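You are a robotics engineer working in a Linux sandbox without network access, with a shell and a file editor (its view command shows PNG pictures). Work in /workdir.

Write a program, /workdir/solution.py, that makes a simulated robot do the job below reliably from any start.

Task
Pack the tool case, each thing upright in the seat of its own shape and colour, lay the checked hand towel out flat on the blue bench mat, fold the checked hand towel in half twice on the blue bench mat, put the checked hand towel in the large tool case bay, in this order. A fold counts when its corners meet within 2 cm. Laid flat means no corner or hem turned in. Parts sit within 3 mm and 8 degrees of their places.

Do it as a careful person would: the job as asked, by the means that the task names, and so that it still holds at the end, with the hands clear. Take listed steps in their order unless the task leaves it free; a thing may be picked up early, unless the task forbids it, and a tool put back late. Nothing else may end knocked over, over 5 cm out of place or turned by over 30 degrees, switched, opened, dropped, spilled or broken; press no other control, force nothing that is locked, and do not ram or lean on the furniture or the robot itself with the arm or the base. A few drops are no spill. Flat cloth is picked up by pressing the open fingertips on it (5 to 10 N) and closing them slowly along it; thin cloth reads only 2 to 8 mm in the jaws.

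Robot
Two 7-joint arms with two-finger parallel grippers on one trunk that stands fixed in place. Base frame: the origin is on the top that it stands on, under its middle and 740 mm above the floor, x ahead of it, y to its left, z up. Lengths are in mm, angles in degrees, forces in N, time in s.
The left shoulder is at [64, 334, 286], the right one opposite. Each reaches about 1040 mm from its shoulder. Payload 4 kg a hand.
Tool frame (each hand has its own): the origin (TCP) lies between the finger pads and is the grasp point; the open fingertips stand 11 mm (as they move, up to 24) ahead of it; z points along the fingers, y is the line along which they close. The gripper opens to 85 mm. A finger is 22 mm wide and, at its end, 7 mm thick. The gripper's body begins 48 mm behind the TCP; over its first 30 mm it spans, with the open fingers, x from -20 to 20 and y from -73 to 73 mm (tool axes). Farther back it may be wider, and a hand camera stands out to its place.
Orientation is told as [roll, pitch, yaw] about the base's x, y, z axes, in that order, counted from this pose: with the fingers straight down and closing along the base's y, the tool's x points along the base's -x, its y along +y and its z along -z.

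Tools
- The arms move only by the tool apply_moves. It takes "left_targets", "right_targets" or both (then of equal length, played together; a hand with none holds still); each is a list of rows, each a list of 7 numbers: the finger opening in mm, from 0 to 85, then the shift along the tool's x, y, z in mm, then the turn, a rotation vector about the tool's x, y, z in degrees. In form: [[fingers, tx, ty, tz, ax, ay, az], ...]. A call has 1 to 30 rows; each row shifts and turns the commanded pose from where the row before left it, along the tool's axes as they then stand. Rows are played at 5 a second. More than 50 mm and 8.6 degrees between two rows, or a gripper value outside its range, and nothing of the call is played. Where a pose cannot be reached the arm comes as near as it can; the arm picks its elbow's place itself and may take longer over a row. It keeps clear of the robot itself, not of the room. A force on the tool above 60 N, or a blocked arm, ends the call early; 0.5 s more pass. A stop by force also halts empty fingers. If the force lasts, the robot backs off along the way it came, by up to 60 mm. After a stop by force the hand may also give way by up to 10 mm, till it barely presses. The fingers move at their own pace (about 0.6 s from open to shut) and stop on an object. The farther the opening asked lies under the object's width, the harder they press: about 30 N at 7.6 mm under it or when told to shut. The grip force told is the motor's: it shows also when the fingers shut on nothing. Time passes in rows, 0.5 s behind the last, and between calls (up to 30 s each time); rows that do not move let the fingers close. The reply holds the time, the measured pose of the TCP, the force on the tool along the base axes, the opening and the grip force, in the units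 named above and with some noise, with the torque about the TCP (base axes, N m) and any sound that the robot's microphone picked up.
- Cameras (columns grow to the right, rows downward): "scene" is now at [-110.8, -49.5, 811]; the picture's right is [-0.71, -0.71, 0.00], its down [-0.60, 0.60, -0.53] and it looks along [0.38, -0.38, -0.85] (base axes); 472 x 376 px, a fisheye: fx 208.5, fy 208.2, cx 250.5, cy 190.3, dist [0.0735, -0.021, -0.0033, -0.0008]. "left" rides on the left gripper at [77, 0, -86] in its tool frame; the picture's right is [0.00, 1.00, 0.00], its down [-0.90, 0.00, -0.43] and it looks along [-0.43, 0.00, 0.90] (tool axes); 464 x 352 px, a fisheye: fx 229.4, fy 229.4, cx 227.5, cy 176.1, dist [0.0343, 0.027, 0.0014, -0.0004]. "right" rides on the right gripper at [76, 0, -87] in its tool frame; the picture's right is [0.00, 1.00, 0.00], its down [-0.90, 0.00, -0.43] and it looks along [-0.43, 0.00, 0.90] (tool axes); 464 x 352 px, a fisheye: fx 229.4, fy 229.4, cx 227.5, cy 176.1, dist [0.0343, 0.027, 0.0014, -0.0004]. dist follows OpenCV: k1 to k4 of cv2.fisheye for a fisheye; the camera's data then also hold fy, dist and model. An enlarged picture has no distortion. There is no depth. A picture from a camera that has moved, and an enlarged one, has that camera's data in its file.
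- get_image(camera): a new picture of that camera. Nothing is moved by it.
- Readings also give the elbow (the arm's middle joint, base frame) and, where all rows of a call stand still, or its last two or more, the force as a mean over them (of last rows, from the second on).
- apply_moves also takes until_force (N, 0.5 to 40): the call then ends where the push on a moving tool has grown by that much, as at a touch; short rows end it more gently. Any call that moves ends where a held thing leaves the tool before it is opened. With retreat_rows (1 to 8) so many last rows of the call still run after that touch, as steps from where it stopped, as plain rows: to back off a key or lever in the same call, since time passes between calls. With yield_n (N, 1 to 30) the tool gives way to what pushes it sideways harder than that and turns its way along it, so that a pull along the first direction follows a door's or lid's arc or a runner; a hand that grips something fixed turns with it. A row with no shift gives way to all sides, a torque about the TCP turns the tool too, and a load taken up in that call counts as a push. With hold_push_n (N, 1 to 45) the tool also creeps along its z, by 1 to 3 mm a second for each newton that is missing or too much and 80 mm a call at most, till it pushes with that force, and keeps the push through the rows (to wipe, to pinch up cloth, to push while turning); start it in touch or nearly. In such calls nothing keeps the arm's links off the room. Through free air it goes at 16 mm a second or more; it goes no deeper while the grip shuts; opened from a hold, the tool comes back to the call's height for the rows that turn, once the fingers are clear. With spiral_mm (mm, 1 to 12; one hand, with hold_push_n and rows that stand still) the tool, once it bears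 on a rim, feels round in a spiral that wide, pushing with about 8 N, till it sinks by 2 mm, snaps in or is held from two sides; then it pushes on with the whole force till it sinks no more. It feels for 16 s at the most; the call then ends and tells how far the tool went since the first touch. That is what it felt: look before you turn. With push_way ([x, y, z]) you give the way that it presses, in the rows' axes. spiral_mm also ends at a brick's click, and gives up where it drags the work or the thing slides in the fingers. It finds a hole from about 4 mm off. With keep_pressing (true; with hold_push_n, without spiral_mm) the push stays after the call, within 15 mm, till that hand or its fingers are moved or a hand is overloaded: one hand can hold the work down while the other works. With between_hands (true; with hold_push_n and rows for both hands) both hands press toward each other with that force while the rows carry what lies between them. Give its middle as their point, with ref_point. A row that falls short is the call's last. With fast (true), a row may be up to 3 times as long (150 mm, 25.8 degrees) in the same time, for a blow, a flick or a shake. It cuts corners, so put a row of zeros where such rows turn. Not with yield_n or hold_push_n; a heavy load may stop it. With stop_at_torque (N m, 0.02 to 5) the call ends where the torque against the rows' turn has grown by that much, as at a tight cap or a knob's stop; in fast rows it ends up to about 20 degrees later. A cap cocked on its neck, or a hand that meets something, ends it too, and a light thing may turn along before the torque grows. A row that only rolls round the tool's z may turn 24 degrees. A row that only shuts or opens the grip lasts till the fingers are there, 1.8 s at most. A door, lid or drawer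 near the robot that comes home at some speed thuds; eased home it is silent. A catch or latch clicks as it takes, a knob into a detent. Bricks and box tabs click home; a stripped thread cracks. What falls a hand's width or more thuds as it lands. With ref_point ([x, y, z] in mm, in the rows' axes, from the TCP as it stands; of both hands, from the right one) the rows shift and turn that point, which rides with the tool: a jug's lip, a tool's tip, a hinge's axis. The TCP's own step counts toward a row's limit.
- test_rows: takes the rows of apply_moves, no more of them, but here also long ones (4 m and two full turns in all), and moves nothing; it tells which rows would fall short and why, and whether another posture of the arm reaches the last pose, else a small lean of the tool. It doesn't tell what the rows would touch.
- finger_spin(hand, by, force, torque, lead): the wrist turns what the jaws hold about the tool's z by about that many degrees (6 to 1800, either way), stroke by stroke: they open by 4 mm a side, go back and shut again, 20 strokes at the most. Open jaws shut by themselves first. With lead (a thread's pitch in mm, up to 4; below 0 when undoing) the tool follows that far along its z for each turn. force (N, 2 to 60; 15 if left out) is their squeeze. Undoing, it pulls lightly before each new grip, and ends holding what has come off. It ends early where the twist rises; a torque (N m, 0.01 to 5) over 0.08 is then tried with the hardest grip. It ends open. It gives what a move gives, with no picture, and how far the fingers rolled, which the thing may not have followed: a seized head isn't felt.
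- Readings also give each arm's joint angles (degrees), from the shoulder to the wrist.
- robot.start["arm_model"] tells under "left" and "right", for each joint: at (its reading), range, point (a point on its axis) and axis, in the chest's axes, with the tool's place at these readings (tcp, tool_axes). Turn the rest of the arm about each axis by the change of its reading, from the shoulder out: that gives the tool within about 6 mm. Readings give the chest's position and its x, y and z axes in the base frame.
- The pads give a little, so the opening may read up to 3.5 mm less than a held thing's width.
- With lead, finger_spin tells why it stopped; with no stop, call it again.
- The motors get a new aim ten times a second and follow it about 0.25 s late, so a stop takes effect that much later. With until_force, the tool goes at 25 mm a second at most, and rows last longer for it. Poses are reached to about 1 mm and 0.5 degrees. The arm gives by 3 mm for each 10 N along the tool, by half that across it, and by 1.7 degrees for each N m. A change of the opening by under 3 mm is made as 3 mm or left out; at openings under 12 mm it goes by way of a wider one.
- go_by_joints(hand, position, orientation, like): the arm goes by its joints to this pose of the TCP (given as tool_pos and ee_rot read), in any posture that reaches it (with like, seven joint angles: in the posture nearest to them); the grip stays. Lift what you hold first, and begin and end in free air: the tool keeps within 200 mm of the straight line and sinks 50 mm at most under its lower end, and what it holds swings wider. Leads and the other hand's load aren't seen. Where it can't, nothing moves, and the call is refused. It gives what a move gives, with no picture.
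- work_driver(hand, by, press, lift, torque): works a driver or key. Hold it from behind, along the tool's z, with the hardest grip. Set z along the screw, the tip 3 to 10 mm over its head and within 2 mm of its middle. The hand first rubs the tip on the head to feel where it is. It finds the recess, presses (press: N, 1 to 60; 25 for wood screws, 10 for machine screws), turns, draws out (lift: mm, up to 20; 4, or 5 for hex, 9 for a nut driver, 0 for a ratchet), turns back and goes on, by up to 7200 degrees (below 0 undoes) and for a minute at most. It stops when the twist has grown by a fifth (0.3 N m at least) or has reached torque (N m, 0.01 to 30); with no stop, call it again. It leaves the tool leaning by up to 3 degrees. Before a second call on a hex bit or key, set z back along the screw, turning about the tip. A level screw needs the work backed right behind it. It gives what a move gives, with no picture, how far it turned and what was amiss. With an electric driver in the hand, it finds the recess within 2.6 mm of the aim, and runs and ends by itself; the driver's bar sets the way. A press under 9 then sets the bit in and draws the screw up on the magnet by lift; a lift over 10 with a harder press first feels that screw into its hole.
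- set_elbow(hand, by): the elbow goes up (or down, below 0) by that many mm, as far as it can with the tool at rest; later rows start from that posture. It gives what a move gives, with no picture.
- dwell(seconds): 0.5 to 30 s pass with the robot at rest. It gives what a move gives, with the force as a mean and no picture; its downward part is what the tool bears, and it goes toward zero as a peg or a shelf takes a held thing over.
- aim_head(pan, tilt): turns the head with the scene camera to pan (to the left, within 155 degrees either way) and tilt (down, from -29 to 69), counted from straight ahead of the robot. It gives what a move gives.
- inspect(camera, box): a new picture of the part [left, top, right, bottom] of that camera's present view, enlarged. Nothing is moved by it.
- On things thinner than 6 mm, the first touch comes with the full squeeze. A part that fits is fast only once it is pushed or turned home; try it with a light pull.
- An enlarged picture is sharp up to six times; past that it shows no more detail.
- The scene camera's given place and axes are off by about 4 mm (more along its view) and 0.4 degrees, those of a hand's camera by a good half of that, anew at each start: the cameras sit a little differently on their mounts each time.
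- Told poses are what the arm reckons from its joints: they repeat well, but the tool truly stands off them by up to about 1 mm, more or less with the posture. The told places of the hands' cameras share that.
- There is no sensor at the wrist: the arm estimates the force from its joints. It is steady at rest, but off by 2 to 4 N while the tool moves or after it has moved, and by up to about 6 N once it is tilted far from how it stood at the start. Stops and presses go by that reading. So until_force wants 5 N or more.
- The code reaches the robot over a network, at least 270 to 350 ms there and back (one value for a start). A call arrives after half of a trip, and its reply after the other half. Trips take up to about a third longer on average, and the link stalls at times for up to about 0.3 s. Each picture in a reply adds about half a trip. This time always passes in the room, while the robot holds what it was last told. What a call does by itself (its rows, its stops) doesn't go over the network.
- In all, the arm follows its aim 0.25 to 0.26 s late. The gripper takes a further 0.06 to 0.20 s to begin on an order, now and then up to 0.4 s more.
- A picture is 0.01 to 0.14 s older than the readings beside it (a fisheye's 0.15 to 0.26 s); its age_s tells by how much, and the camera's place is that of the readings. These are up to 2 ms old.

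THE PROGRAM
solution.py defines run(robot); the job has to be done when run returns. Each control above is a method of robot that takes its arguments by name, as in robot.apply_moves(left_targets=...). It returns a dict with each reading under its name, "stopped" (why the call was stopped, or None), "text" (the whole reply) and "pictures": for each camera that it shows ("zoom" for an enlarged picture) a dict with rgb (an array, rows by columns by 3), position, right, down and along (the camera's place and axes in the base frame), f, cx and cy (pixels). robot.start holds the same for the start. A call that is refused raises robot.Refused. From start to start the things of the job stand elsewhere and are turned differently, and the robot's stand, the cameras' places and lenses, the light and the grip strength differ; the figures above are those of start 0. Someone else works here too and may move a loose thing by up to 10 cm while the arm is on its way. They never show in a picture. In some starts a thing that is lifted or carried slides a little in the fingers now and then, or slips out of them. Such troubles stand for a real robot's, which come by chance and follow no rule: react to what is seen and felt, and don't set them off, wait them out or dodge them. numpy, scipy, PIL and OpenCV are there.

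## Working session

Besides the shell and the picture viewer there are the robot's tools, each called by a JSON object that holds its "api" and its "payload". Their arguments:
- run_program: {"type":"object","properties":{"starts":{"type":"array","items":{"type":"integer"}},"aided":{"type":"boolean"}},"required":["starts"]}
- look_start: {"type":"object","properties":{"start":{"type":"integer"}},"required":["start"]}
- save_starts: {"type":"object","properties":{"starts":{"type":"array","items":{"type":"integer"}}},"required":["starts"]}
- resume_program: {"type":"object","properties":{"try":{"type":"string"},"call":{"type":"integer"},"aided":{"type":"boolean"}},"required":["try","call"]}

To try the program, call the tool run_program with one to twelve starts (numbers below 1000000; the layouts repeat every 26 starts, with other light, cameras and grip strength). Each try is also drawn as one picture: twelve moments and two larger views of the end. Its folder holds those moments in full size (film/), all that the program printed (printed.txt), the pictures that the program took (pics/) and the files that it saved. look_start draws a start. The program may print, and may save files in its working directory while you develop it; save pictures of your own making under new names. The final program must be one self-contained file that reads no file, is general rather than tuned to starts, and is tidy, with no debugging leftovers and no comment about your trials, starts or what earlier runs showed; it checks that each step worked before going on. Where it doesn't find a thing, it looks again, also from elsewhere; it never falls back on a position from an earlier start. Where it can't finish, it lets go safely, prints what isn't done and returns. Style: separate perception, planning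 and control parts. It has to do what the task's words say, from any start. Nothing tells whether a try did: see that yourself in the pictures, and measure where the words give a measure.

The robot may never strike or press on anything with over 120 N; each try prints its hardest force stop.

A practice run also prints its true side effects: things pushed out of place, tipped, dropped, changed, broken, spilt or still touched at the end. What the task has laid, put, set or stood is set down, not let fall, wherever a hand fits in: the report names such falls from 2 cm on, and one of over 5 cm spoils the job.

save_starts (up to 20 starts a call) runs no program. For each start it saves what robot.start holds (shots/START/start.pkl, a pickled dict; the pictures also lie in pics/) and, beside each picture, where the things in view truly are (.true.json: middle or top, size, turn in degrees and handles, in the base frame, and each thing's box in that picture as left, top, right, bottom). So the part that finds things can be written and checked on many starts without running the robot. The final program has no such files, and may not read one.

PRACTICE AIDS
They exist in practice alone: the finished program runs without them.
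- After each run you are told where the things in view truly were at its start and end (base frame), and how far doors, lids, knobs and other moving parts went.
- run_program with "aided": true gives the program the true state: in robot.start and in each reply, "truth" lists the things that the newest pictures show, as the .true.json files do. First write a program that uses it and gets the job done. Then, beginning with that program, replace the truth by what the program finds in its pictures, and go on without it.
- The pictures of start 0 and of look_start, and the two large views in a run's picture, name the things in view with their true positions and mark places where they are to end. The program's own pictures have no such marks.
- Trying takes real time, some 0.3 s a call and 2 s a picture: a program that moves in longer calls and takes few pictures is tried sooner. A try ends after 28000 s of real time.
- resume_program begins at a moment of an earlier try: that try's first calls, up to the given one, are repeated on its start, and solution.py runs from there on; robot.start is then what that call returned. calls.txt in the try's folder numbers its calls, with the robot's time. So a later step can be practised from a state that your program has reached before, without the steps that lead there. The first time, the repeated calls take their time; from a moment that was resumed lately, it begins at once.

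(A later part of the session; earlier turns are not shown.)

```bash
cd /workdir; cat src/h_pack.py
```

```text
# =============================================================================
# The job: finding the way round the bench, and packing the case
# =============================================================================

class Bench:
    """What has been seen on the bench. The right hand works at the case."""

    def __init__(self, arms):
        self.arms = arms
        self.mat = self.case = None

    def find_mat(self):
        for pan in (None, -45, 0, -90, 45, 90):
            if pan is not None:
                self.arms.robot.aim_head(pan=pan, tilt=55)
            view = self.arms.wide_view("scene")
            mat = find_large(view, MAT, (0, 0), 2000)
            if mat:
                mat = fit_thing(view, mat, 10.0, 4.0)
                yaw = mat.yaw + (180 if mat.at @ unit(mat.yaw) < 0 else 0)
                self.arms.set_frame(yaw)
                self.mat = replace(mat, at=turned(mat.at, -yaw), yaw=0.0)
                return
        raise Trouble("the blue mat is not to be seen")

    def park(self, hand):
        """Draw a hand back, high up before its shoulder."""
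        arms, reach = self.arms, self.arms.reach[hand]
        spot = at_height(reach.shoulder[:2] + (260, 20 if hand == "left" else -30), 330)
        if norm(arms.pose(hand).at - spot) > 10:
            arms.go({hand: over(arms.pose(hand), reach.unwound(Pose(spot, 180.0, grip=arms.grip[hand])), 100)})
        arms.raise_elbow(hand)

    def go_to_look(self, spot, z, psi=180.0, hand="right"):
        """Bring the hand's camera to look down on a spot; False if it can't get there."""
        arms, reach = self.arms, self.arms.reach[hand]
        pose = reach.eased(reach.unwound(Pose(at_height(spot, z), psi, grip=arms.grip[hand])))
        path = over(arms.pose(hand), pose)
        if not arms.can({hand: path}):
            return False
        arms.go({hand: path})
        arms.raise_elbow(hand)
        return True

    def find_case(self):
        """Find the case and its seats; seeing them from all sides also shows how the camera sits."""
        arms = self.arms
        for offset in ((300, -75), (450, -75), (300, 75), (0, -200)):
            if not self.go_to_look(self.mat.outward(offset), 330, 270):
                continue
            view = arms.wide_view("right")
            body = find_large(view, CASE, view.position[:2], 1000)
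            seats = find_seats(view, body) if body else {}
            if len(seats) >= 3:
                break
        else:
            raise Trouble("the tool case is not to be seen")
        overview, middle = view, np.mean([seat.at for seat in seats.values()], 0)
        seats.update(find_seats(arms.close_view("right", middle, 160, CASE_FLOOR), body))
        sights = []
        for offset, z, psi in (((0, 0), 150, 270), ((-25, 60), 110, 190), ((-25, -60), 110, 170), ((0, 0), 150, 90)):
            if self.go_to_look(middle + offset, z, psi):
                view = arms.close_view("right", middle + offset, z, CASE_FLOOR)
                sights.append((view, {kind: fit_seat(view, seat, 6.0) for kind, seat in seats.items()
                                      if shows_seat(view, seat)}))
        error, middles = mount_error(sights)
        arms.camera_error["right"] = error
        overview = overview.corrected(error)
        self.mat = fit_thing(overview, self.mat, 15.0, 2.5)
        self.case = Case(fit_thing(overview, body, 15.0, 4.0),
                         {kind: replace(seats[kind], at=at) for kind, at in middles.items()})

    def find_case_again(self):
        """Look where the case has got to."""
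        case = self.case
        if not self.go_to_look(case.body.at - (110, 40), 330, 270):
            raise Trouble("the case is out of reach")
        view = self.arms.wide_view("right")
        body = find_large(view, CASE, case.body.at, 700)
        if not body:
            raise Trouble("the case is not to be seen")
        body = fit_thing(view, body, 15.0, 4.0)
        case.body = replace(body, yaw=case.body.yaw + wrap(body.yaw - case.body.yaw, 180))
        seats = [seat for kind, seat in find_seats(view, body).items()
                 if kind in case.layout and norm(seat.at - case.seat(kind).at) < 15]
        if seats:
            case.follow(seats)

    def foot_at(self, point):
        if self.case.body.beyond(point) < 0:
            return CASE_FLOOR
        return MAT.height if self.mat.beyond(point) < 0 else 0.0


class Packer:
    """Packs the parts into their seats, one by one, and checks each."""

    def __init__(self, bench):
        self.bench, self.arms, self.reach = bench, bench.arms, bench.arms.reach["right"]
        self.loose, self.packed = {}, set()

    def run(self):
        wanted = [kind for kind in KINDS if kind in self.bench.case.layout]
        tries = dict.fromkeys(wanted, 0)
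        self.search(wanted)
        while True:
            left = [kind for kind in wanted if kind not in self.packed and tries[kind] < 7]
            if not left:
                return [kind for kind in KINDS if kind not in self.packed]
            kind = min(left, key=lambda kind: self.awkwardness(kind) + 2 * tries[kind])
            tries[kind] += 1
            try:
                self.pack(kind)
            except Trouble as trouble:
                print(f"{kind.name}: {trouble}")
                self.let_go()

    # ---- looking for parts

    def search_spots(self):
        """Lines of spots along the bench, from the case toward the robot."""
        mat, case = self.bench.mat, self.bench.case.body
        far = mat.inward(case.at)[0] + CASE.length / 2 - 70
        spots = [mat.outward([x, y]) for y in (-MAT.width / 2 - 65, -70, 90)
                 for x in np.arange(far, -MAT.length / 2, -165)]
        return [spot for spot in spots if spot[0] > self.reach.shoulder[0] + 100]

    def search(self, kinds, near=None):
        """Look along the bench, or outward from a place, till these parts are found."""
        for kind in kinds:
            self.loose.pop(kind, None)
        spots = self.search_spots()
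        if near is not None:
            spots = [near] + sorted(spots, key=lambda spot: norm(spot - near))
        for spot in spots:
            if all(kind in self.loose and self.loose[kind].score > 0.55 for kind in kinds):
                return
            if self.bench.go_to_look(spot, 200):
                self.note_parts(self.arms.close_view("right", spot, 140), kinds, spot, 340)

    def note_parts(self, view, kinds, spot, size):
        def ruled_out(part):
            seat = self.bench.case.seat(part.kind)
            taken = [other for other in self.things_but(part.kind) if other.kind.hue is not None
                     or other.kind in self.packed or other.score > part.score]
            return norm(part.at - seat.at) < 12 or any(other.beyond(part.at) < 5 for other in taken)

        for kind in sorted(kinds, key=lambda kind: kind.hue is None):
            part = find_part(view, kind, spot, size, self.bench.foot_at, ruled_out)
            if part and (kind not in self.loose or part.score > self.loose[kind].score):
                self.loose[kind] = part

    # ---- choosing what to do

    def things_but(self, kind):
        case = self.bench.case
        parts = [*self.loose.values(), *map(case.seat, self.packed)]
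        return [part for part in parts if part.kind is not kind] + case.walls()

    def awkwardness(self, kind):
        """Low parts go first, so that the fingers pass over them later; hemmed-in ones wait."""
        if kind not in self.loose:
            return 30.0
        ways = grips(self.loose[kind], self.things_but(kind), self.reach)
        return 0.7 * KINDS.index(kind) + (ways[0].cost if ways else 25.0)

    def resting_place(self, kind):
        """A free spot on the mat, where a part can be gripped anew."""
        things = self.things_but(kind)
        return max((Placed(kind, self.bench.mat.outward([x, y]), 0.0, MAT.height) for x in (150, 60) for y in (-40, 40)),
                   key=lambda spot: min(70.0, *(thing.beyond(spot.at) for thing in things)))

    def plan(self, part):
        """The best transfer that the arm can make: to the seat, or else to the mat for a new grip."""
        things = self.things_but(part.kind)
        ways = grips(part, things, self.reach)
        found = transfers(ways, self.bench.case.seat(part.kind), things, self.reach, True)[:8]
        found += [replace(way, cost=way.cost + 3)
                  for way in transfers(ways, self.resting_place(part.kind), things, self.reach, False)[:14]]
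        for transfer in sorted(found, key=lambda way: way.cost):
            grip = transfer.grip.pose
            path = over(self.arms.pose("right"), grip.backed(85)) + [grip] + carry_path(transfer, things)
            if self.arms.can({"right": path + [transfer.pose()]}):
                return transfer
        raise Trouble("no grip is in reach")

    # ---- doing it

    def pack(self, kind):
        if kind not in self.loose:
            self.search([kind])
        self.arms.raise_elbow("right")
        transfer = self.approach(kind)
        self.take(transfer)
        if not transfer.seated:
            self.lower(transfer)
            return self.release(transfer)
        aimed = self.aim_at_seat(transfer)
        if aimed and self.insert(aimed):
            self.release(aimed)
            return self.check(aimed)
        self.put_by(transfer)
        self.bench.find_case_again()
        raise Trouble("it didn't go into its seat")

    def approach(self, kind):
        """Stand over the part, and make sure that it is still where it was."""
        for _ in range(5):
            if kind not in self.loose:
                raise Trouble("it is not to be seen")
            part = self.loose[kind]
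            transfer = self.plan(part)
            self.arms.go({"right": over(self.arms.pose("right"), transfer.grip.pose.backed(85).but(grip=85))})
            view = self.arms.close_view("right", part.at, kind.length / 2 + 35, part.foot + kind.body)
            seen = find_part(view, kind, part.at, kind.length + 70, lambda at: part.foot)
            if not seen:
                self.search([kind], near=part.at)
                continue
            self.loose[kind] = seen
            turn = 0.0 if kind.round else wrap(seen.yaw - part.yaw, 180)
            if norm(seen.at - part.at) < 8 and abs(turn) < 6:
                return replace(transfer, grip=transfer.grip.moved_to(seen), turn=transfer.turn - turn)
        raise Trouble("it doesn't stay in one place")

    def take(self, transfer):
        arms, grip = self.arms, transfer.grip
        arms.settle("right", grip.pose.shifted(z=grip.part.kind.height + 4))
        if not arms.move({"right": [grip.pose]}, 4.0, until_force=12):
            raise Trouble("the fingers came down on something")
        arms.go({"right": [grip.holding()] * 2})
        if not -6 < arms.width("right") - grip.width < 2:
            raise Trouble("the fingers did not close on it as they should")
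        path = carry_path(transfer, self.things_but(grip.part.kind))
        arms.go({"right": path}, 35.0)
        self.still_holding(transfer)

    def still_holding(self, transfer):
        if self.arms.width("right") < transfer.grip.width - 7:
            raise Trouble("it slipped out")

    def aim_at_seat(self, transfer):
        """The transfer as it has to be for the seat that is now seen, or None."""
        seat = transfer.place
        view = self.arms.close_view("right", seat.at, seat.kind.length / 2 + 25, CASE_FLOOR)
        seen = fit_seat(view, seat, 6.0, 4.0)
        if seen.score < 0.35:
            return None
        self.bench.case.follow([seen])
        turn = 0.0 if seat.kind.round else seen.yaw - seat.yaw
        return replace(transfer, place=seen, turn=transfer.turn + turn)

    def lower(self, transfer):
        """Bring the part down till it touches; tells how far above its place that was."""
        arms, pose = self.arms, transfer.pose()
        near = pose.shifted(z=RIM_TOP - CASE_FLOOR + 7)
        if norm((arms.pose("right").at - pose.at)[:2]) > 5:
            arms.go({"right": [pose.but(z=max(arms.pose("right").at[2], near.at[2]))]}, 25.0)
        arms.settle("right", near)
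        self.still_holding(transfer)
        arms.move({"right": [pose.shifted(z=-1.0)]}, 1.8, until_force=7)
        self.still_holding(transfer)
        return arms.pose("right").at[2] - pose.at[2]

    def insert(self, transfer):
        """Lower the part to the floor of its seat, feeling for the way past the rim."""
        psi = transfer.pose().psi
        for shift in ((0, 0), (1.8, 0), (-1.8, 0), (0, 1.5), (0, -1.5), (3.6, 0), (-3.6, 0)):
            place = replace(transfer.place, at=transfer.place.at + turned(np.array(shift, float), psi))
            short = self.lower(replace(transfer, place=place))
            if not 6 < short < 12:
                return short < 3
            self.arms.go({"right": [self.arms.pose("right").shifted(z=6)]})
        return False

    def release(self, transfer):
        opened = self.arms.pose("right").but(grip=transfer.grip.width + 6)
        self.arms.go({"right": [opened, opened, opened.shifted(z=45)]}, 15.0)
        self.loose[transfer.place.kind] = transfer.place

    def put_by(self, transfer):
        """Stand the part that is held on the mat."""
        spot = self.resting_place(transfer.place.kind)
        aside = replace(transfer, place=replace(spot, yaw=transfer.place.yaw), seated=False)
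        high = transfer.pose().at[2] + 55
        self.arms.go({"right": [self.arms.pose("right").but(z=high), aside.pose().but(z=high),
                                aside.pose().shifted(z=25)]}, 30.0)
        self.lower(aside)
        self.release(aside)

    def check(self, transfer):
        place, kind = transfer.place, transfer.place.kind
        self.arms.go({"right": [transfer.pose().backed(85).but(grip=85)]})
        view = self.arms.close_view("right", place.at, kind.length / 2 + 25, place.foot + kind.body)
        seen = fit_thing(view, place, 8.0, 10.0, RIM_TOP)
        if seen.score < 0.3 or norm(seen.at - place.at) > 3.5 or abs(seen.yaw - place.yaw) > 6:
            self.loose[kind] = replace(seen, foot=CASE_FLOOR + 3)
            raise Trouble("it doesn't sit in its seat")
        del self.loose[kind]
        self.packed.add(kind)

    def let_go(self):
        pose = self.arms.pose("right")
        opened = pose.but(grip=min(85.0, self.arms.width("right") + 10))
        self.arms.move({"right": [opened, opened.but(z=max(pose.at[2], 110))]}, 25.0)
        self.arms.move({"right": [self.arms.pose("right").but(grip=85)]})
```

```bash
cd /workdir; cat src/a_base.py src/b_see.py
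```

```text
"""Pack the tool case, then spread, fold and stow the checked hand towel.

All work is done in a bench frame that is found from the blue mat: it shares the
base frame's origin and z, and its first axis runs along the mat toward the case.
Lengths are in mm, angles in degrees, forces in N.
"""
from contextlib import suppress
from dataclasses import dataclass, replace
from functools import cached_property, lru_cache
from itertools import permutations

import cv2
import numpy as np
from scipy.ndimage import gaussian_filter1d, minimum_filter1d
from scipy.optimize import least_squares
from scipy.spatial.transform import Rotation


# =============================================================================
# The things of the job, and plain geometry
# =============================================================================

@dataclass(frozen=True)
class Kind:
    """A part: its footprint, its heights and how it and its seat look."""
    name: str
    length: float
    width: float
    body: float          # height of the body that the fingers can hold
    height: float        # height with knob, posts or prongs
    coloured_from: float  # the part shows its own colour from this height up
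    hue: float = None    # None for white and grey things
    spread: float = 13   # how far the hue strays with the light
    round: bool = False
    posts: bool = False  # gold posts on top


KINDS = (
    Kind("meter battery", 46, 26, 17, 17, 0, hue=268, spread=24),
    Kind("tape roll", 50, 50, 19, 19, 0, hue=230, round=True),
    Kind("flux tin", 38, 38, 22, 22, 16, hue=30, spread=14, round=True),
    Kind("fuse carton", 46, 26, 24, 24, 0, hue=128, spread=36),
    Kind("aerial splitter", 52, 30, 18, 28, 17, posts=True),
    Kind("solder reel", 28, 28, 30, 30, 28, hue=359, spread=16, round=True),
    Kind("signal finder", 82, 52, 28, 34, 0, hue=53, spread=15),
    Kind("power adaptor", 68, 40, 30, 46, 29),
)

MAT = Kind("bench mat", 456, 336, 3, 3, 0, hue=209)
CASE = Kind("tool case", 330, 250, 36, 36, 0)
CASE_FLOOR, CASE_WALL, BAY_LENGTH = 5.0, 5.0, 172.0
RIM_TOP, RIM_PLAY = 15.0, 1.5


def unit(angle):
    angle = np.radians(angle)
    return np.stack([np.cos(angle), np.sin(angle)], -1)


def heading(vector):
    return np.degrees(np.arctan2(vector[..., 1], vector[..., 0]))


def wrap(angle, period=360.0):
    return (angle + period / 2) % period - period / 2


def turned(points, angle):
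    """Points in the plane, turned about the origin; both arguments broadcast."""
    c, s = np.cos(np.radians(angle)), np.sin(np.radians(angle))
    x, y = points[..., 0], points[..., 1]
    return np.stack([c * x - s * y, s * x + c * y], -1)


def norm(vectors):
    return np.linalg.norm(vectors, axis=-1)


def at_height(points, z):
    points = np.asarray(points, float)
    return np.concatenate([points, np.broadcast_to(z, points.shape[:-1])[..., None]], -1)


def about_z(angle):
    return Rotation.from_euler("z", angle, degrees=True).as_matrix()


@dataclass(eq=False)
class Placed:
    """Where a part or its seat is: middle, direction of its length, height of its foot."""
    kind: Kind
    at: np.ndarray
    yaw: float = 0.0
    foot: float = 0.0
    score: float = 0.0

    def outward(self, points):
        """From the thing's own axes to the bench's."""
        return self.at + turned(np.asarray(points, float), self.yaw)

    def inward(self, points):
        return turned(points - self.at, -self.yaw)

    def beyond(self, points):
        """How far points in the plane lie outside the footprint; below 0 inside."""
        local = self.inward(points)
        if self.kind.round:
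            return norm(local) - self.kind.length / 2
        over = np.abs(local) - np.array([self.kind.length, self.kind.width]) / 2
        return norm(np.maximum(over, 0)) + np.minimum(over.max(-1), 0)


def outline(kind, count=64):
    """Points round a part's footprint, with their outward normals."""
    if kind.round:
        normals = unit(np.arange(count) * 360.0 / count)
        return normals * kind.length / 2, normals
    half = np.array([kind.length, kind.width]) / 2
    points, normals = [], []
    for axis in (0, 1):
        share = half[1 - axis] / half.sum()
        along = np.linspace(-1, 1, max(4, round(count * share / 2))) * (half[1 - axis] - 3)
        for sign in (-1, 1):
            normal = np.eye(2)[axis] * sign
            points.append(normal * half + np.outer(along, np.eye(2)[1 - axis]))
            normals.append(np.tile(normal, (len(along), 1)))
    return np.vstack(points), np.vstack(normals)


@dataclass(frozen=True, eq=False)
class Pose:
    """A hand's pose and opening.

    psi is the way that the hand's camera looks; it is not wrapped, so it also tells how
    far the wrist is wound. lean is the way and the angle of the fingers off straight down.
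    """
    at: np.ndarray
    psi: float
    lean: np.ndarray = (0.0, 0.0)
    grip: float = 85.0

    @staticmethod
    def of(vector):
        return Pose(vector[:3], vector[3], vector[4:6], vector[6])

    @staticmethod
    def by_tips(point, z, psi, lean=(0.0, 0.0), grip=0.0):
        """The pose that has the middle of the fingertips over a point, at this height."""
        return Pose(at_height(point, z), psi, np.array(lean, float), grip).backed(tip_reach(grip))

    def tips(self):
        return self.backed(-tip_reach(self.grip)).at

    def vector(self):
        return np.array([*self.at, self.psi, *self.lean, self.grip], float)

    def axes(self):
        tilt = Rotation.from_rotvec([self.lean[1], -self.lean[0], 0], degrees=True).as_matrix()
        return tilt @ about_z(self.psi) @ FINGERS_DOWN

    def but(self, z=None, **changes):
        pose = replace(self, **changes)
        return pose if z is None else replace(pose, at=at_height(pose.at[:2], z))

    def shifted(self, x=0.0, y=0.0, z=0.0):
        return self.but(at=np.add(self.at, [x, y, z]))

    def backed(self, distance):
        return self.but(at=self.at - distance * self.axes()[:, 2])

    def opened(self, grip, still):
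        """The pose with another opening and the fingertips as low; the finger that stands this way stays put."""
        pose = self.backed(tip_reach(grip) - tip_reach(self.grip))
        return pose.shifted(*(still * (self.grip - grip) / 2)).but(grip=grip)

    def carried(self, source, target, turn):
        """The pose that takes what is held from one foot point to another, upright."""
        return self.but(at=target + about_z(turn) @ (self.at - source), psi=self.psi + turn,
                        lean=turned(np.asarray(self.lean, float), turn))


HANDS = ("left", "right")
FINGERS_DOWN = np.diag([-1.0, 1.0, -1.0])
HAND_CAMERA = np.array([75.7, 0.0, -86.2])


def tip_reach(opening):
    """How far the fingertips stand ahead of the TCP: they swing forward as they close."""
    return 11 + 0.93 * (np.sqrt(57.15 ** 2 - (opening / 2 - 5) ** 2) - 43.1)


# =============================================================================
# Perception: pictures and plan views
# =============================================================================

class View:
    """A picture with its camera's place and axes (right, down, along) in the bench frame.

    in_the_way holds clouds of points, each round a solid that hides what lies behind it.
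    """

    def __init__(self, picture, position, axes, in_the_way=()):
        self.picture, self.position, self.axes, self.in_the_way = picture, position, axes, in_the_way
        self.wide = picture.get("model") == "fisheye"

    @cached_property
    def clear(self):
        clear = np.zeros(self.rgb.shape[:2], np.uint8)
        clear[3:-3, 3:-3] = 1
        for solid in self.in_the_way:
            hull = cv2.convexHull(np.clip(self.pixels(solid), -9000, 9000).astype(np.int32))
            cv2.fillConvexPoly(clear, hull, 0)
            cv2.polylines(clear, [hull], True, 0, int(self.picture["f"] / 18))
        return clear > 0

    @cached_property
    def rgb(self):
        return np.ascontiguousarray(self.picture["rgb"], np.float32)

    @cached_property
    def bench(self):
        """The colour of the bare bench in this picture's light, or a usual one if none shows."""
        small = self.rgb[::4, ::4]
        warmth, light = chroma(small)[..., 0], brightness(small)
        bare = (light > np.percentile(light, 95) - 0.4) & (warmth > 0.03) & (warmth < 0.45)
        if bare.mean() < (0.04 if self.wide else 0.17):
            return np.float32([[[1.0, 0.92, 0.76]]]) * np.percentile(small.max(-1), 97)
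        return np.median(small[bare], 0)[None, None]

    def corrected(self, error):
        turn = Rotation.from_rotvec(error[3:], degrees=True).as_matrix()
        return View(self.picture, self.position + self.axes @ error[:3], self.axes @ turn, self.in_the_way)

    def pixels(self, points):
        x, y, z = np.moveaxis((points - self.position) @ self.axes, -1, 0)
        lens = self.picture
        if self.wide:
            radius = np.hypot(x, y) + 1e-9
            angle = np.arctan2(radius, z)
            bent = angle * (1 + sum(k * angle ** (2 * i + 2) for i, k in enumerate(lens["dist"])))
            scale = np.where(angle < 1.2, bent, 3 * angle) / radius
        else:
            scale = 1 / np.maximum(z, 1e-3)
        return np.stack([lens["cx"] + lens["f"] * x * scale,
                         lens["cy"] + lens.get("fy", lens["f"]) * y * scale], -1)

    def shows(self, points):
        last = np.array(self.clear.shape[::-1]) - 1
        columns, rows = np.moveaxis(np.clip(self.pixels(points), 0, last).astype(int), -1, 0)
        return self.clear[rows, columns]


class Plan:
    """A view redrawn as seen from straight above, true to scale at height z."""

    def __init__(self, view, middle, size, z, step):
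        self.view, self.z, self.step = view, z, step
        self.corner = np.asarray(middle, float) - np.asarray(size) / 2
        columns, rows = np.ceil(np.broadcast_to(size, 2) / step).astype(int)
        self.grid = self.corner + step * np.stack(np.meshgrid(np.arange(columns), np.arange(rows)), -1)
        points = at_height(self.grid, z)
        pixels = view.pixels(points).astype(np.float32)
        self.rgb = cv2.remap(view.rgb, pixels, None, cv2.INTER_LINEAR, borderMode=cv2.BORDER_REPLICATE)
        self.seen = view.shows(points)

    def blur(self, image, sigma):
        return cv2.GaussianBlur(np.asarray(image, np.float32), (0, 0), sigma / self.step)

    def disc(self, diameter):
        size = int(diameter / self.step) // 2 * 2 + 1
        return cv2.getStructuringElement(cv2.MORPH_ELLIPSE, (size, size))

    def closed(self, mask, gap):
        return cv2.morphologyEx(mask.astype(np.uint8), cv2.MORPH_CLOSE, self.disc(gap)) > 0

    def bridged(self, image, gap):
        """A grey image with its dips filled in, where they are narrower than the gap."""
        return cv2.morphologyEx(image.astype(np.float32), cv2.MORPH_CLOSE, self.disc(gap))

    def opened(self, mask, width):
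        return cv2.morphologyEx(mask.astype(np.uint8), cv2.MORPH_OPEN, self.disc(width)) > 0

    def sample(self, image, points):
        cells = ((points - self.corner) / self.step).astype(np.float32)
        flat = cells.reshape(-1, cells.shape[-2], 2)
        values = cv2.remap(np.asarray(image, np.float32), flat, None, cv2.INTER_LINEAR)
        return values.reshape(cells.shape[:-1] + np.shape(image)[2:])

    def where(self, points, z):
        """Where points that lie at another height show in this plan."""
        eye = self.view.position
        scale = (eye[2] - self.z) / (eye[2] - np.asarray(z, float))
        return eye[:2] + (points - eye[:2]) * scale[..., None]

    def blobs(self, mask, least_area):
        """Outer contours of a mask's patches, the largest first."""
        found, _ = cv2.findContours(mask.astype(np.uint8), cv2.RETR_EXTERNAL, cv2.CHAIN_APPROX_NONE)
        contours = [self.corner + self.step * c[:, 0].astype(float) for c in found]
        return sorted((c for c in contours if area(c) >= least_area), key=area, reverse=True)

    def filled(self, contour):
        mask = np.zeros(self.seen.shape, np.uint8)
        cv2.fillPoly(mask, [np.round((contour - self.corner) / self.step).astype(np.int32)], 1)
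        return mask > 0


def area(contour):
    return cv2.contourArea(contour.astype(np.float32))


def rectangle(contour):
    """Middle, length, width and direction of the smallest rectangle round a contour."""
    middle, (a, b), angle = cv2.minAreaRect(contour.astype(np.float32))
    return np.array(middle), max(a, b), min(a, b), wrap(angle if a >= b else angle + 90, 180)


def ramp(value, low, high):
    return np.clip((value - low) / (high - low), 0, 1)


def hue_likeness(rgb, hue, spread, least_saturation):
    h, s, v = cv2.split(cv2.cvtColor(rgb, cv2.COLOR_RGB2HSV))
    return (ramp(np.abs(wrap(h - hue)), spread + 4, spread - 4)
            * ramp(s, least_saturation - 0.07, least_saturation + 0.07) * ramp(v, 25, 50))


def brightness(rgb):
    return np.log(rgb.max(-1) + 12)


def saturation(rgb):
    return np.ptp(rgb, axis=-1) / (rgb.max(-1) + 1)


def chroma(rgb):
    """Two colour channels that shading leaves alone: warmth and greenness."""
    r, g, b = cv2.split(np.log(rgb + 12))
    return np.dstack([r - b, g - (r + b) / 2])


class Edges:
    """How strong an edge is, at any place of a plan and across any direction.

    With a single channel, only edges count at which it falls outward.
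    """

    def __init__(self, plan, channels, sigma):
        smooth = plan.blur(channels, sigma) * (2.5 * sigma / plan.step / 2)
        gx, gy = (cv2.Sobel(smooth, cv2.CV_32F, dx, 1 - dx, ksize=1) for dx in (1, 0))
        self.plan, self.signed = plan, smooth.ndim == 2
        layers = (gx, gy) if self.signed else ((gx * gx).sum(2), (gx * gy).sum(2), (gy * gy).sum(2))
        self.layers = np.dstack(layers) * cv2.erode(plan.seen.astype(np.uint8), plan.disc(3 * sigma))[..., None]

    def across(self, points, normals):
        values = self.plan.sample(self.layers, points)
        nx, ny = normals[..., 0], normals[..., 1]
        if self.signed:
            strength = np.maximum(-values[..., 0] * nx - values[..., 1] * ny, 0)
        else:
            excess = (values[..., 0] - values[..., 2]) * (nx * nx - ny * ny) + 4 * values[..., 1] * nx * ny
            strength = np.sqrt(np.maximum(excess, 0))
        return strength / (1 + strength)

    def ways(self):
        """Each cell's edge as a vector at twice its angle, of a length under 1."""
        xx, xy, yy = cv2.split(self.layers)
        total = xx + yy + 1e-6
        scale = 1 / (np.sqrt(total) + total)
        return (xx - yy) * scale, 2 * xy * scale


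def best_pose(score, start, shift, turn, rounds=4):
    """Grid search, coarse to fine, for the (x, y, yaw) with the highest score."""
    best = np.array(start, float)
    steps = np.array([shift, shift, turn], float)
    for _ in range(rounds):
        axes = [np.linspace(-s, s, 5) if s else np.zeros(1) for s in steps]
        poses = best + np.stack(np.meshgrid(*axes), -1).reshape(-1, 3)
        scores = score(poses)
        best, steps = poses[np.argmax(scores)], steps / 2.5
    return best, float(scores.max())
```

```bash
cd /workdir; cat src/c_things.py src/e_plan.py
```

```text
# =============================================================================
# Perception: mat, case, seats and parts
# =============================================================================

def gold(plan):
    return hue_likeness(plan.rgb, 51, 13, saturation(plan.view.bench).item() + 0.2)


def likeness(plan, kind):
    """0 to 1 for each cell of a plan: how much it has the colour of this kind of thing."""
    rgb, bench = plan.blur(plan.rgb, max(0.7, plan.step * 0.6)), plan.view.bench
    light = brightness(rgb) - brightness(bench)
    if kind is CASE:
        return ramp(light, -0.45, -0.7) * ramp(np.abs(chroma(rgb)[..., 0] + 0.08), 0.4, 0.28)
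    if kind.hue is None:
        cooler = chroma(bench)[..., 0] - chroma(rgb)[..., 0]
        pale = ramp(cooler, 0.015, 0.06) * ramp(saturation(rgb), 0.32, 0.24) * ramp(light, -0.85, -0.55)
        return np.maximum(pale, gold(plan)) if kind.posts else pale
    if 10 < kind.hue < 60:  # bench and floor are warm, too
        like = hue_likeness(rgb, kind.hue, kind.spread, saturation(bench).item() + 0.24 - 0.11 * ramp(rgb.max(-1), 225, 250))
        return like * ramp(light, -0.5, -0.3) if kind.hue < 35 else like
    glare = ramp(light, -0.6, -0.3)
    return hue_likeness(rgb, kind.hue, kind.spread, 0.32 - 0.17 * glare * (kind.hue < 300))


def edge_channels(plan, kind):
    colour, light = (0.08, 0.15) if kind.hue is None else (np.float32([0.3, 0.2]), 1.5)
    return np.dstack([chroma(plan.rgb) / colour, brightness(plan.rgb) / light])


def matches(plan, inside, kind, count, edges=None):
    """The places where a footprint is best filled with `inside`, ringed by the rest and lined by edges."""
    ring_width = max(6.0, 0.08 * kind.width)
    reach = int((np.hypot(kind.length, kind.width) / 2 + ring_width) / plan.step) + 1
    cells = plan.step * np.stack(np.meshgrid(*[np.arange(-reach, reach + 1)] * 2), -1)
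    inside = np.where(plan.seen, inside, 0.3).astype(np.float32)
    ways = edges.ways() if edges else ()

    def swept(image, kernel):
        return cv2.filter2D(image, -1, kernel.astype(np.float32), borderType=cv2.BORDER_CONSTANT)

    best, best_yaw = np.full(inside.shape, -np.inf), np.zeros(inside.shape)
    for yaw in [0.0] if kind.round else np.arange(0.0, 180.0, 10.0 if kind in KINDS else 5.0):
        beyond = Placed(kind, np.zeros(2), yaw).beyond(cells)
        core, ring = beyond < 0, (beyond > 1) & (beyond < 1 + ring_width)
        score = swept(inside, core / core.sum() - ring / ring.sum())
        if edges:
            line = np.abs(beyond) < plan.step / 2
            double = unit(2 * heading(np.dstack(np.gradient(beyond)[::-1]))) * (line / line.sum())[..., None]
            score = score / 2 + swept(ways[0], double[..., 0]) + swept(ways[1], double[..., 1])
        best_yaw[score > best] = yaw
        best = np.maximum(best, score)
    found = []
    for _ in range(count):
        cell = np.unravel_index(np.argmax(best), best.shape)
        if best[cell] < 0.25:
            break
        found.append(Placed(kind, plan.grid[cell], best_yaw[cell], score=float(best[cell])))
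        best[norm(plan.grid - plan.grid[cell]) < kind.width] = -np.inf
    return found


def fit_outline(coarse, fine, guess, edge_points, shift, turn):
    """Move a guess until the edges that it should show lie on a plan's edges."""
    points, normals = outline(guess.kind)
    pose = np.r_[guess.at, guess.yaw]
    turn = 0 if guess.kind.round else turn
    for edges, reach in ((coarse, 1.0), (fine, 0.2)):

        def score(poses):
            ways = turned(normals, poses[:, 2:])
            ring = poses[:, None, :2] + turned(points, poses[:, 2:])
            return np.mean([edges.across(shown, ways).mean(-1) for shown in edge_points(ring, ways)], 0)

        pose, value = best_pose(score, pose, shift * reach, turn * reach)
    return replace(guess, at=pose[:2], yaw=pose[2], score=value)


def fit_thing(view, guess, shift=6.0, turn=10.0, hidden_below=0.0):
    """The exact place of an upright thing, from the outline of its top and its foot."""
    kind = guess.kind
    top, low = guess.foot + kind.body, max(guess.foot + kind.coloured_from, hidden_below)
    step = max(0.5, kind.length / 300)
    plan = Plan(view, guess.at, np.hypot(kind.length, kind.width) + 2 * shift + 50, top, step)

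    def edge_points(ring, ways):
        facing = np.sum((view.position[:2] - ring) * ways, -1) > 0
        if kind.hue is None:
            return ring, plan.where(ring, np.where(facing, max(guess.foot, hidden_below), top))
        return (plan.where(ring, np.where(facing, low, top)),)

    channels, sigma = edge_channels(plan, kind), 1.4 * step
    coarse, fine = Edges(plan, channels, max(sigma, shift / 4)), Edges(plan, channels, sigma)
    return fit_outline(coarse, fine, guess, edge_points, shift, turn)


def colour_score(view, part):
    """How well a part's top has its colour and its surroundings don't: 0 to 1."""
    kind = part.kind
    plan = Plan(view, part.at, kind.length + 50, part.foot + kind.body, 1.5)
    like, beyond = likeness(plan, kind), part.beyond(plan.grid)
    if kind.hue is not None:
        like = plan.bridged(like, 0.75 * kind.width)
    elif kind.posts != (0.03 < gold(plan)[beyond < 0].mean() < 0.35):
        return 0.0
    around = like[(beyond > 3) & (beyond < 12)].mean()
    return max(0.0, like[beyond < -1].mean() - (0.3 if kind.hue is None else 0.8) * around)


def find_part(view, kind, middle, size, foot_at, ruled_out=lambda part: False):
    """The best sight of this part in a stretch of the bench, or None."""
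    plan = Plan(view, middle, size, foot_at(middle) + kind.body, 2.0)
    inside, edges = likeness(plan, kind), None
    if kind.hue is None:
        edges = Edges(plan, edge_channels(plan, kind), 2.0)
    else:
        inside = plan.bridged(inside, 0.75 * kind.width)
    best = None
    for rough in matches(plan, inside, kind, 4, edges):
        rough.foot = foot_at(rough.at)
        if not view.shows(at_height(rough.outward(outline(kind, 16)[0]), plan.z)).all():
            continue
        if colour_score(view, rough) < 0.2:
            continue
        part = fit_thing(view, rough, shift=8.0, turn=12.0)
        part.score = np.sqrt(part.score * colour_score(view, part))
        sure = part.score > (0.6 if kind.hue is None else 0.48)
        if sure and not ruled_out(part) and (best is None or part.score > best.score):
            best = part
    return best


def find_large(view, kind, middle, size):
    """The mat or the case, roughly, from a wide picture."""
    plan = Plan(view, middle, size, kind.height * 0.7, 6.0)
    inside = likeness(plan, kind)
    if kind is CASE:
        bodies = plan.blobs(plan.closed((inside > 0.3) & plan.seen, 18), kind.length * kind.width / 3)
        inside = sum((plan.filled(body) for body in bodies), np.zeros_like(inside))
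    found = matches(plan, inside, kind, 1)
    return found[0] if found and found[0].score > 0.45 else None


def fit_seat(view, guess, shift=4.0, turn=4.0):
    """The exact place of an empty seat, from its coloured patch; the rim hides a little of it."""
    plan = Plan(view, guess.at, guess.kind.length * 1.2 + 2 * shift + 20, CASE_FLOOR, 0.5)

    def edge_points(ring, ways):
        patch, rim = ring + 0.4 * ways, plan.where(ring + RIM_PLAY * ways, RIM_TOP)
        hidden = np.sum((rim - patch) * ways, -1, keepdims=True) < 0
        return (np.where(hidden, rim, patch),)

    shade, beyond = np.log(plan.rgb + 12), guess.beyond(plan.grid)
    floor = np.median(shade[(beyond > 3) & (beyond < 10)], 0)
    contrast = np.median(shade[beyond < -4], 0) - floor
    way = contrast - (0 if guess.kind.hue is None else 0.8 * contrast.mean())
    patch = (shade - floor) @ way / max(contrast @ way, 0.1)
    coarse, fine = Edges(plan, 3 * ramp(patch, 0.3, 0.9), max(1.0, shift / 3)), Edges(plan, 2 * patch, 0.7)
    return replace(fit_outline(coarse, fine, guess, edge_points, shift, turn), foot=CASE_FLOOR)


def shows_seat(view, seat):
    return view.shows(at_height(seat.outward(outline(seat.kind, 24)[0]), CASE_FLOOR)).all()


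def find_seats(view, body):
    """The empty seats that this view shows inside the case's body, by their colours and sizes."""
    plan = Plan(view, body.at, CASE.length + 90, CASE_FLOOR, 2.0)
    light, free = brightness(plan.rgb), body.beyond(plan.grid) < 5
    if not np.any(free & plan.seen):
        return {}
    lifted = light - np.median(light[free & plan.seen])
    pale = ramp(lifted, 0.35, 0.6) * ramp(saturation(plan.rgb), 0.35, 0.25)
    seats = {}
    for kind in sorted(KINDS, key=lambda kind: (kind.hue is None, -kind.length)):
        colour = pale if kind.hue is None else hue_likeness(plan.rgb, kind.hue, max(16, kind.spread), 0.3)
        for rough in matches(plan, free * colour, kind, 1):
            if rough.score > 0.6 and shows_seat(view, rough):
                seats[kind] = fit_seat(view, rough, 4.0, 8.0)
                free &= seats[kind].beyond(plan.grid) > 2
    return seats


def mount_error(sights):
    """How the camera sits off its told place, and the seats' middles, from several views of them.

    sights is a list of (view, seats). The error is a shift and a turn in the camera's axes.
    """
    kinds = [kind for kind in KINDS if any(kind in seats for _, seats in sights)]

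    def middles(error):
        found = {kind: [] for kind in kinds}
        for view, seats in sights:
            moved = view.corrected(error)
            for kind, seat in seats.items():
                ray = moved.axes @ view.axes.T @ (at_height(seat.at, CASE_FLOOR) - view.position)
                found[kind].append((moved.position + ray * (CASE_FLOOR - moved.position[2]) / ray[2])[:2])
        return {kind: np.array(points) for kind, points in found.items()}

    def misfit(error):
        scatter = [(points - points.mean(0)).ravel() / 0.4 for points in middles(error).values()]
        return np.concatenate(scatter + [error[:3] / 2.5, error[3:] / 0.25])

    error = least_squares(misfit, np.zeros(6), loss="soft_l1", f_scale=1.5).x
    return error, {kind: np.median(points, 0) for kind, points in middles(error).items()}


class Case:
    """The tool case and its seats; its own first axis runs from the large bay to the seats."""

    def __init__(self, body, seats):
        toward_seats = body.inward(np.mean([seat.at for seat in seats.values()], 0))[0]
        self.body = replace(body, yaw=wrap(body.yaw + (180 if toward_seats < 0 else 0)))
        self.layout = {kind: (self.body.inward(seat.at), 90 * round((seat.yaw - body.yaw) / 90))
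                       for kind, seat in seats.items()}

    def seat(self, kind):
        at, yaw = self.layout[kind]
        return Placed(kind, self.body.outward(at), self.body.yaw + yaw, CASE_FLOOR)

    def follow(self, seen):
        """Take the case to be where these seats, or the parts in them, are seen."""
        known, found = (np.array([place.at for place in places]) for places in
                        ([self.seat(place.kind) for place in seen], seen))
        a, b = known - known.mean(0), found - found.mean(0)
        turn = heading(np.array([np.sum(a * b) + 2000, np.sum(a[:, 0] * b[:, 1] - a[:, 1] * b[:, 0])]))
        at = found.mean(0) + turned(self.body.at - known.mean(0), turn)
        self.body = replace(self.body, at=at, yaw=self.body.yaw + turn)

    def bay_middle(self):
        return self.body.outward([CASE_WALL + (BAY_LENGTH - CASE.length) / 2, 0])

    def walls(self):
        side = Kind("wall", CASE.length, CASE_WALL, CASE.height, CASE.height, 0)
        end = replace(side, length=CASE_WALL, width=CASE.width)
        x, y = (CASE.length - CASE_WALL) / 2, (CASE.width - CASE_WALL) / 2
        places = ((side, 0, y), (side, 0, -y), (end, x, 0), (end, -x, 0), (end, BAY_LENGTH + CASE_WALL - x, 0))
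        return [Placed(kind, self.body.outward([x, y]), self.body.yaw) for kind, x, y in places]


# =============================================================================
# Planning: reach, room for the fingers, and grips on the parts
# =============================================================================

class Reach:
    """A quick guess of what an arm reaches, from its shoulder, its links and its wrist."""

    def __init__(self, model, chest_position, chest_axes):
        points = np.array(model["point"], float)
        self.shoulder = chest_position + chest_axes @ np.r_[points[0, :2], points[1, 2]]
        self.hand_length = norm(np.array(model["tcp"]) - points[5])
        upper, fore = norm(points[3] - points[1]), norm(points[5] - points[3])
        self.longest = upper + fore
        self.shortest = np.sqrt(upper ** 2 + fore ** 2 + 2 * upper * fore * unit(model["range"][3][1])[0])

    def wrist(self, pose):
        return pose.backed(self.hand_length).at - self.shoulder

    def spare(self, pose):
        """How far the wrist stays from the nearest and farthest that it can be."""
        distance = norm(self.wrist(pose))
        return min(distance - self.shortest, self.longest - distance)

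    def winding(self, pose):
        """The last joint's angle, about; it stops short of half a turn either way."""
        return pose.psi - 180 - heading(self.wrist(pose))

    def unwound(self, pose):
        return pose.but(psi=pose.psi - 360 * np.round(self.winding(pose) / 360))

    def eased(self, pose, spare=25.0):
        """The pose with as little more lean as brings it well into reach."""
        outward = unit(heading(pose.at[:2] - self.shoulder[:2]))
        far = norm(self.wrist(pose)) > (self.shortest + self.longest) / 2
        for lean in np.arange(0.0, 50.0, 2.0):
            eased = pose.but(lean=pose.lean + outward * (lean if far else -lean))
            if self.spare(eased) >= spare:
                break
        return eased


@lru_cache(maxsize=64)
def hand_solids(opening):
    """Points round each pad, each finger's links, the gripper's body and the camera, in the tool's axes."""
    def finger(side, rises):
        return np.array([(x * (11 if rise < 35 else 20), side * (opening / 2 + out), tip_reach(opening) - rise)
                         for rise in rises for x in (-1, 0, 1) for out in (0, np.interp(rise, (15, 48), (7.5, 31)))])

    def across(*places):
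        return np.array([(x, y, z) for x, z in places for y in (-35, 0, 35)], float)

    return ([finger(side, rises) for side in (-1, 1) for rises in ((0, 8, 15), (15, 23, 31, 40, 48, 62))]
            + [across((-20, -48), (20, -48), (-38, -80), (38, -80)), across((60, -70), (92, -80))])


def clearance(pose, things):
    """The least gap between the hand and upright things, and between its body and the bench."""
    local = np.vstack(hand_solids(pose.grip))
    points = pose.at + local @ pose.axes().T
    least = points[local[:, 2] < -20, 2].min() - MAT.height - 5
    for thing in things:
        beside, above = thing.beyond(points[:, :2]), points[:, 2] - thing.foot - thing.kind.height
        least = min(least, np.maximum(beside, above).min())
    return least


@dataclass(eq=False)
class Grip:
    """A way to take a part: the hand's pose at it, open, and the part's width between the fingers."""
    part: Placed
    pose: Pose
    width: float
    cost: float = 0.0

    def holding(self):
        return self.pose.but(grip=self.width - 10.0)

    def at(self, place, turn):
        """The holding pose that stands the part on a place, turned by that much."""
        return self.holding().carried(at_height(self.part.at, self.part.foot),
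                                      at_height(place.at, place.foot), turn)

    def moved_to(self, part):
        turn = 0.0 if part.kind.round else wrap(part.yaw - self.part.yaw, 180)
        return replace(self, part=part, pose=self.at(part, turn).but(grip=self.pose.grip))


@dataclass(eq=False)
class Transfer:
    """A grip, and the place and turn with which the part is set down."""
    grip: Grip
    place: Placed
    turn: float
    cost: float
    seated: bool

    def pose(self):
        return self.grip.at(self.place, self.turn)


def tight(gap, wanted):
    return max(0.0, wanted - gap) / wanted


def arm_cost(reach, pose):
    """What speaks against a pose; infinite where the arm would not get there."""
    spare, winding = min(reach.spare(pose), reach.spare(pose.shifted(z=50))), abs(reach.winding(pose))
    if spare < 5 or winding > 168:
        return np.inf
    return 3 * tight(spare, 35) ** 2 + 2 * ramp(winding, 120, 168) + winding / 400


def grips(part, things, reach):
    """Ways to take a part with the pads flat on its sides, the best first."""
    kind = part.kind
    if kind.round:
        sides = [(psi, kind.width) for psi in np.arange(0.0, 360.0, 15.0)]
    else:
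        sides = [(part.yaw + quarter * 90, kind.length if quarter % 2 else kind.width) for quarter in range(4)]
    found = []
    for psi, width in sides:
        if width > 70:
            continue
        tip_height = np.clip(kind.body - 10, 8.5, 11.5)
        for lean in (0, -10, 10, -20, 20, -32, 32, -45, -55):
            upright = Pose(np.zeros(3), psi, lean * unit(psi))
            fingers, dip = upright.axes()[:, 2], 11 * abs(unit(lean)[1])
            tip = at_height(part.at + 8 * fingers[:2], part.foot + tip_height + dip * (1 - ramp(abs(lean), 0, 150)))
            pose = reach.unwound(upright.but(at=tip - tip_reach(width) * fingers))
            cost = arm_cost(reach, pose) + (lean / 30) ** 2 + 0.3 * (width > kind.width)
            if cost == np.inf:
                continue
            for play in (7.0, 5.0, 3.5):
                pose = pose.but(grip=min(85.0, width + 2 * play))
                gap = clearance(pose, things)
                if gap >= play:
                    break
            if gap >= 1.0:
                found.append(Grip(part, pose, width, cost + 5 * tight(min(gap, play), 6) ** 2))
    return sorted(found, key=lambda grip: grip.cost)


def transfers(ways, place, things, reach, seated):
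    """Ways to stand a part on a place with one of these grips, the best first."""
    found = []
    for grip in ways[:24]:
        part = grip.part
        turns = np.arange(-180.0, 181.0, 15.0) if part.kind.round else \
            wrap(place.yaw - part.yaw, 180) + np.array([-180.0, 0.0, 180.0])
        rated = [(arm_cost(reach, grip.at(place, turn)) + abs(turn) / 300, turn) for turn in turns]
        for cost, turn in sorted(pair for pair in rated if pair[0] < np.inf)[:8]:
            gap = clearance(grip.at(place, turn).but(grip=grip.width + 6), things)
            if gap >= 1.0:
                found.append(Transfer(grip, place, turn, grip.cost + cost + 4 * tight(gap, 6) ** 2, seated))
    return sorted(found, key=lambda transfer: transfer.cost)


def carry_path(transfer, things):
    """From the lift to a hover from which the camera looks straight down on the place, past the part."""
    grip, part, place = transfer.grip, transfer.grip.part, transfer.place
    ahead = unit(transfer.pose().psi) * (part.kind.length / 2 + 36)
    shares = np.linspace(0, 1, 3 + int(abs(transfer.turn) / 25))
    line = part.at + np.outer(np.linspace(0, 1, 30), place.at + ahead - part.at)
    below = [thing.foot + thing.kind.height for thing in things
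             if thing.beyond(line).min() < part.kind.length / 2 + 40]
    height = max(below + [MAT.height + 10]) + 9
    return [grip.at(Placed(part.kind, part.at + share * (place.at + ahead - part.at), foot=height),
                    share * transfer.turn) for share in shares]


def over(start, end, height=100.0):
    """A path that keeps the fingers above the things on the bench."""
    path = [start.but(z=height)] if start.at[2] < height - 25 else []
    return path + ([end.but(z=height), end] if end.at[2] < height - 25 else [end])
```

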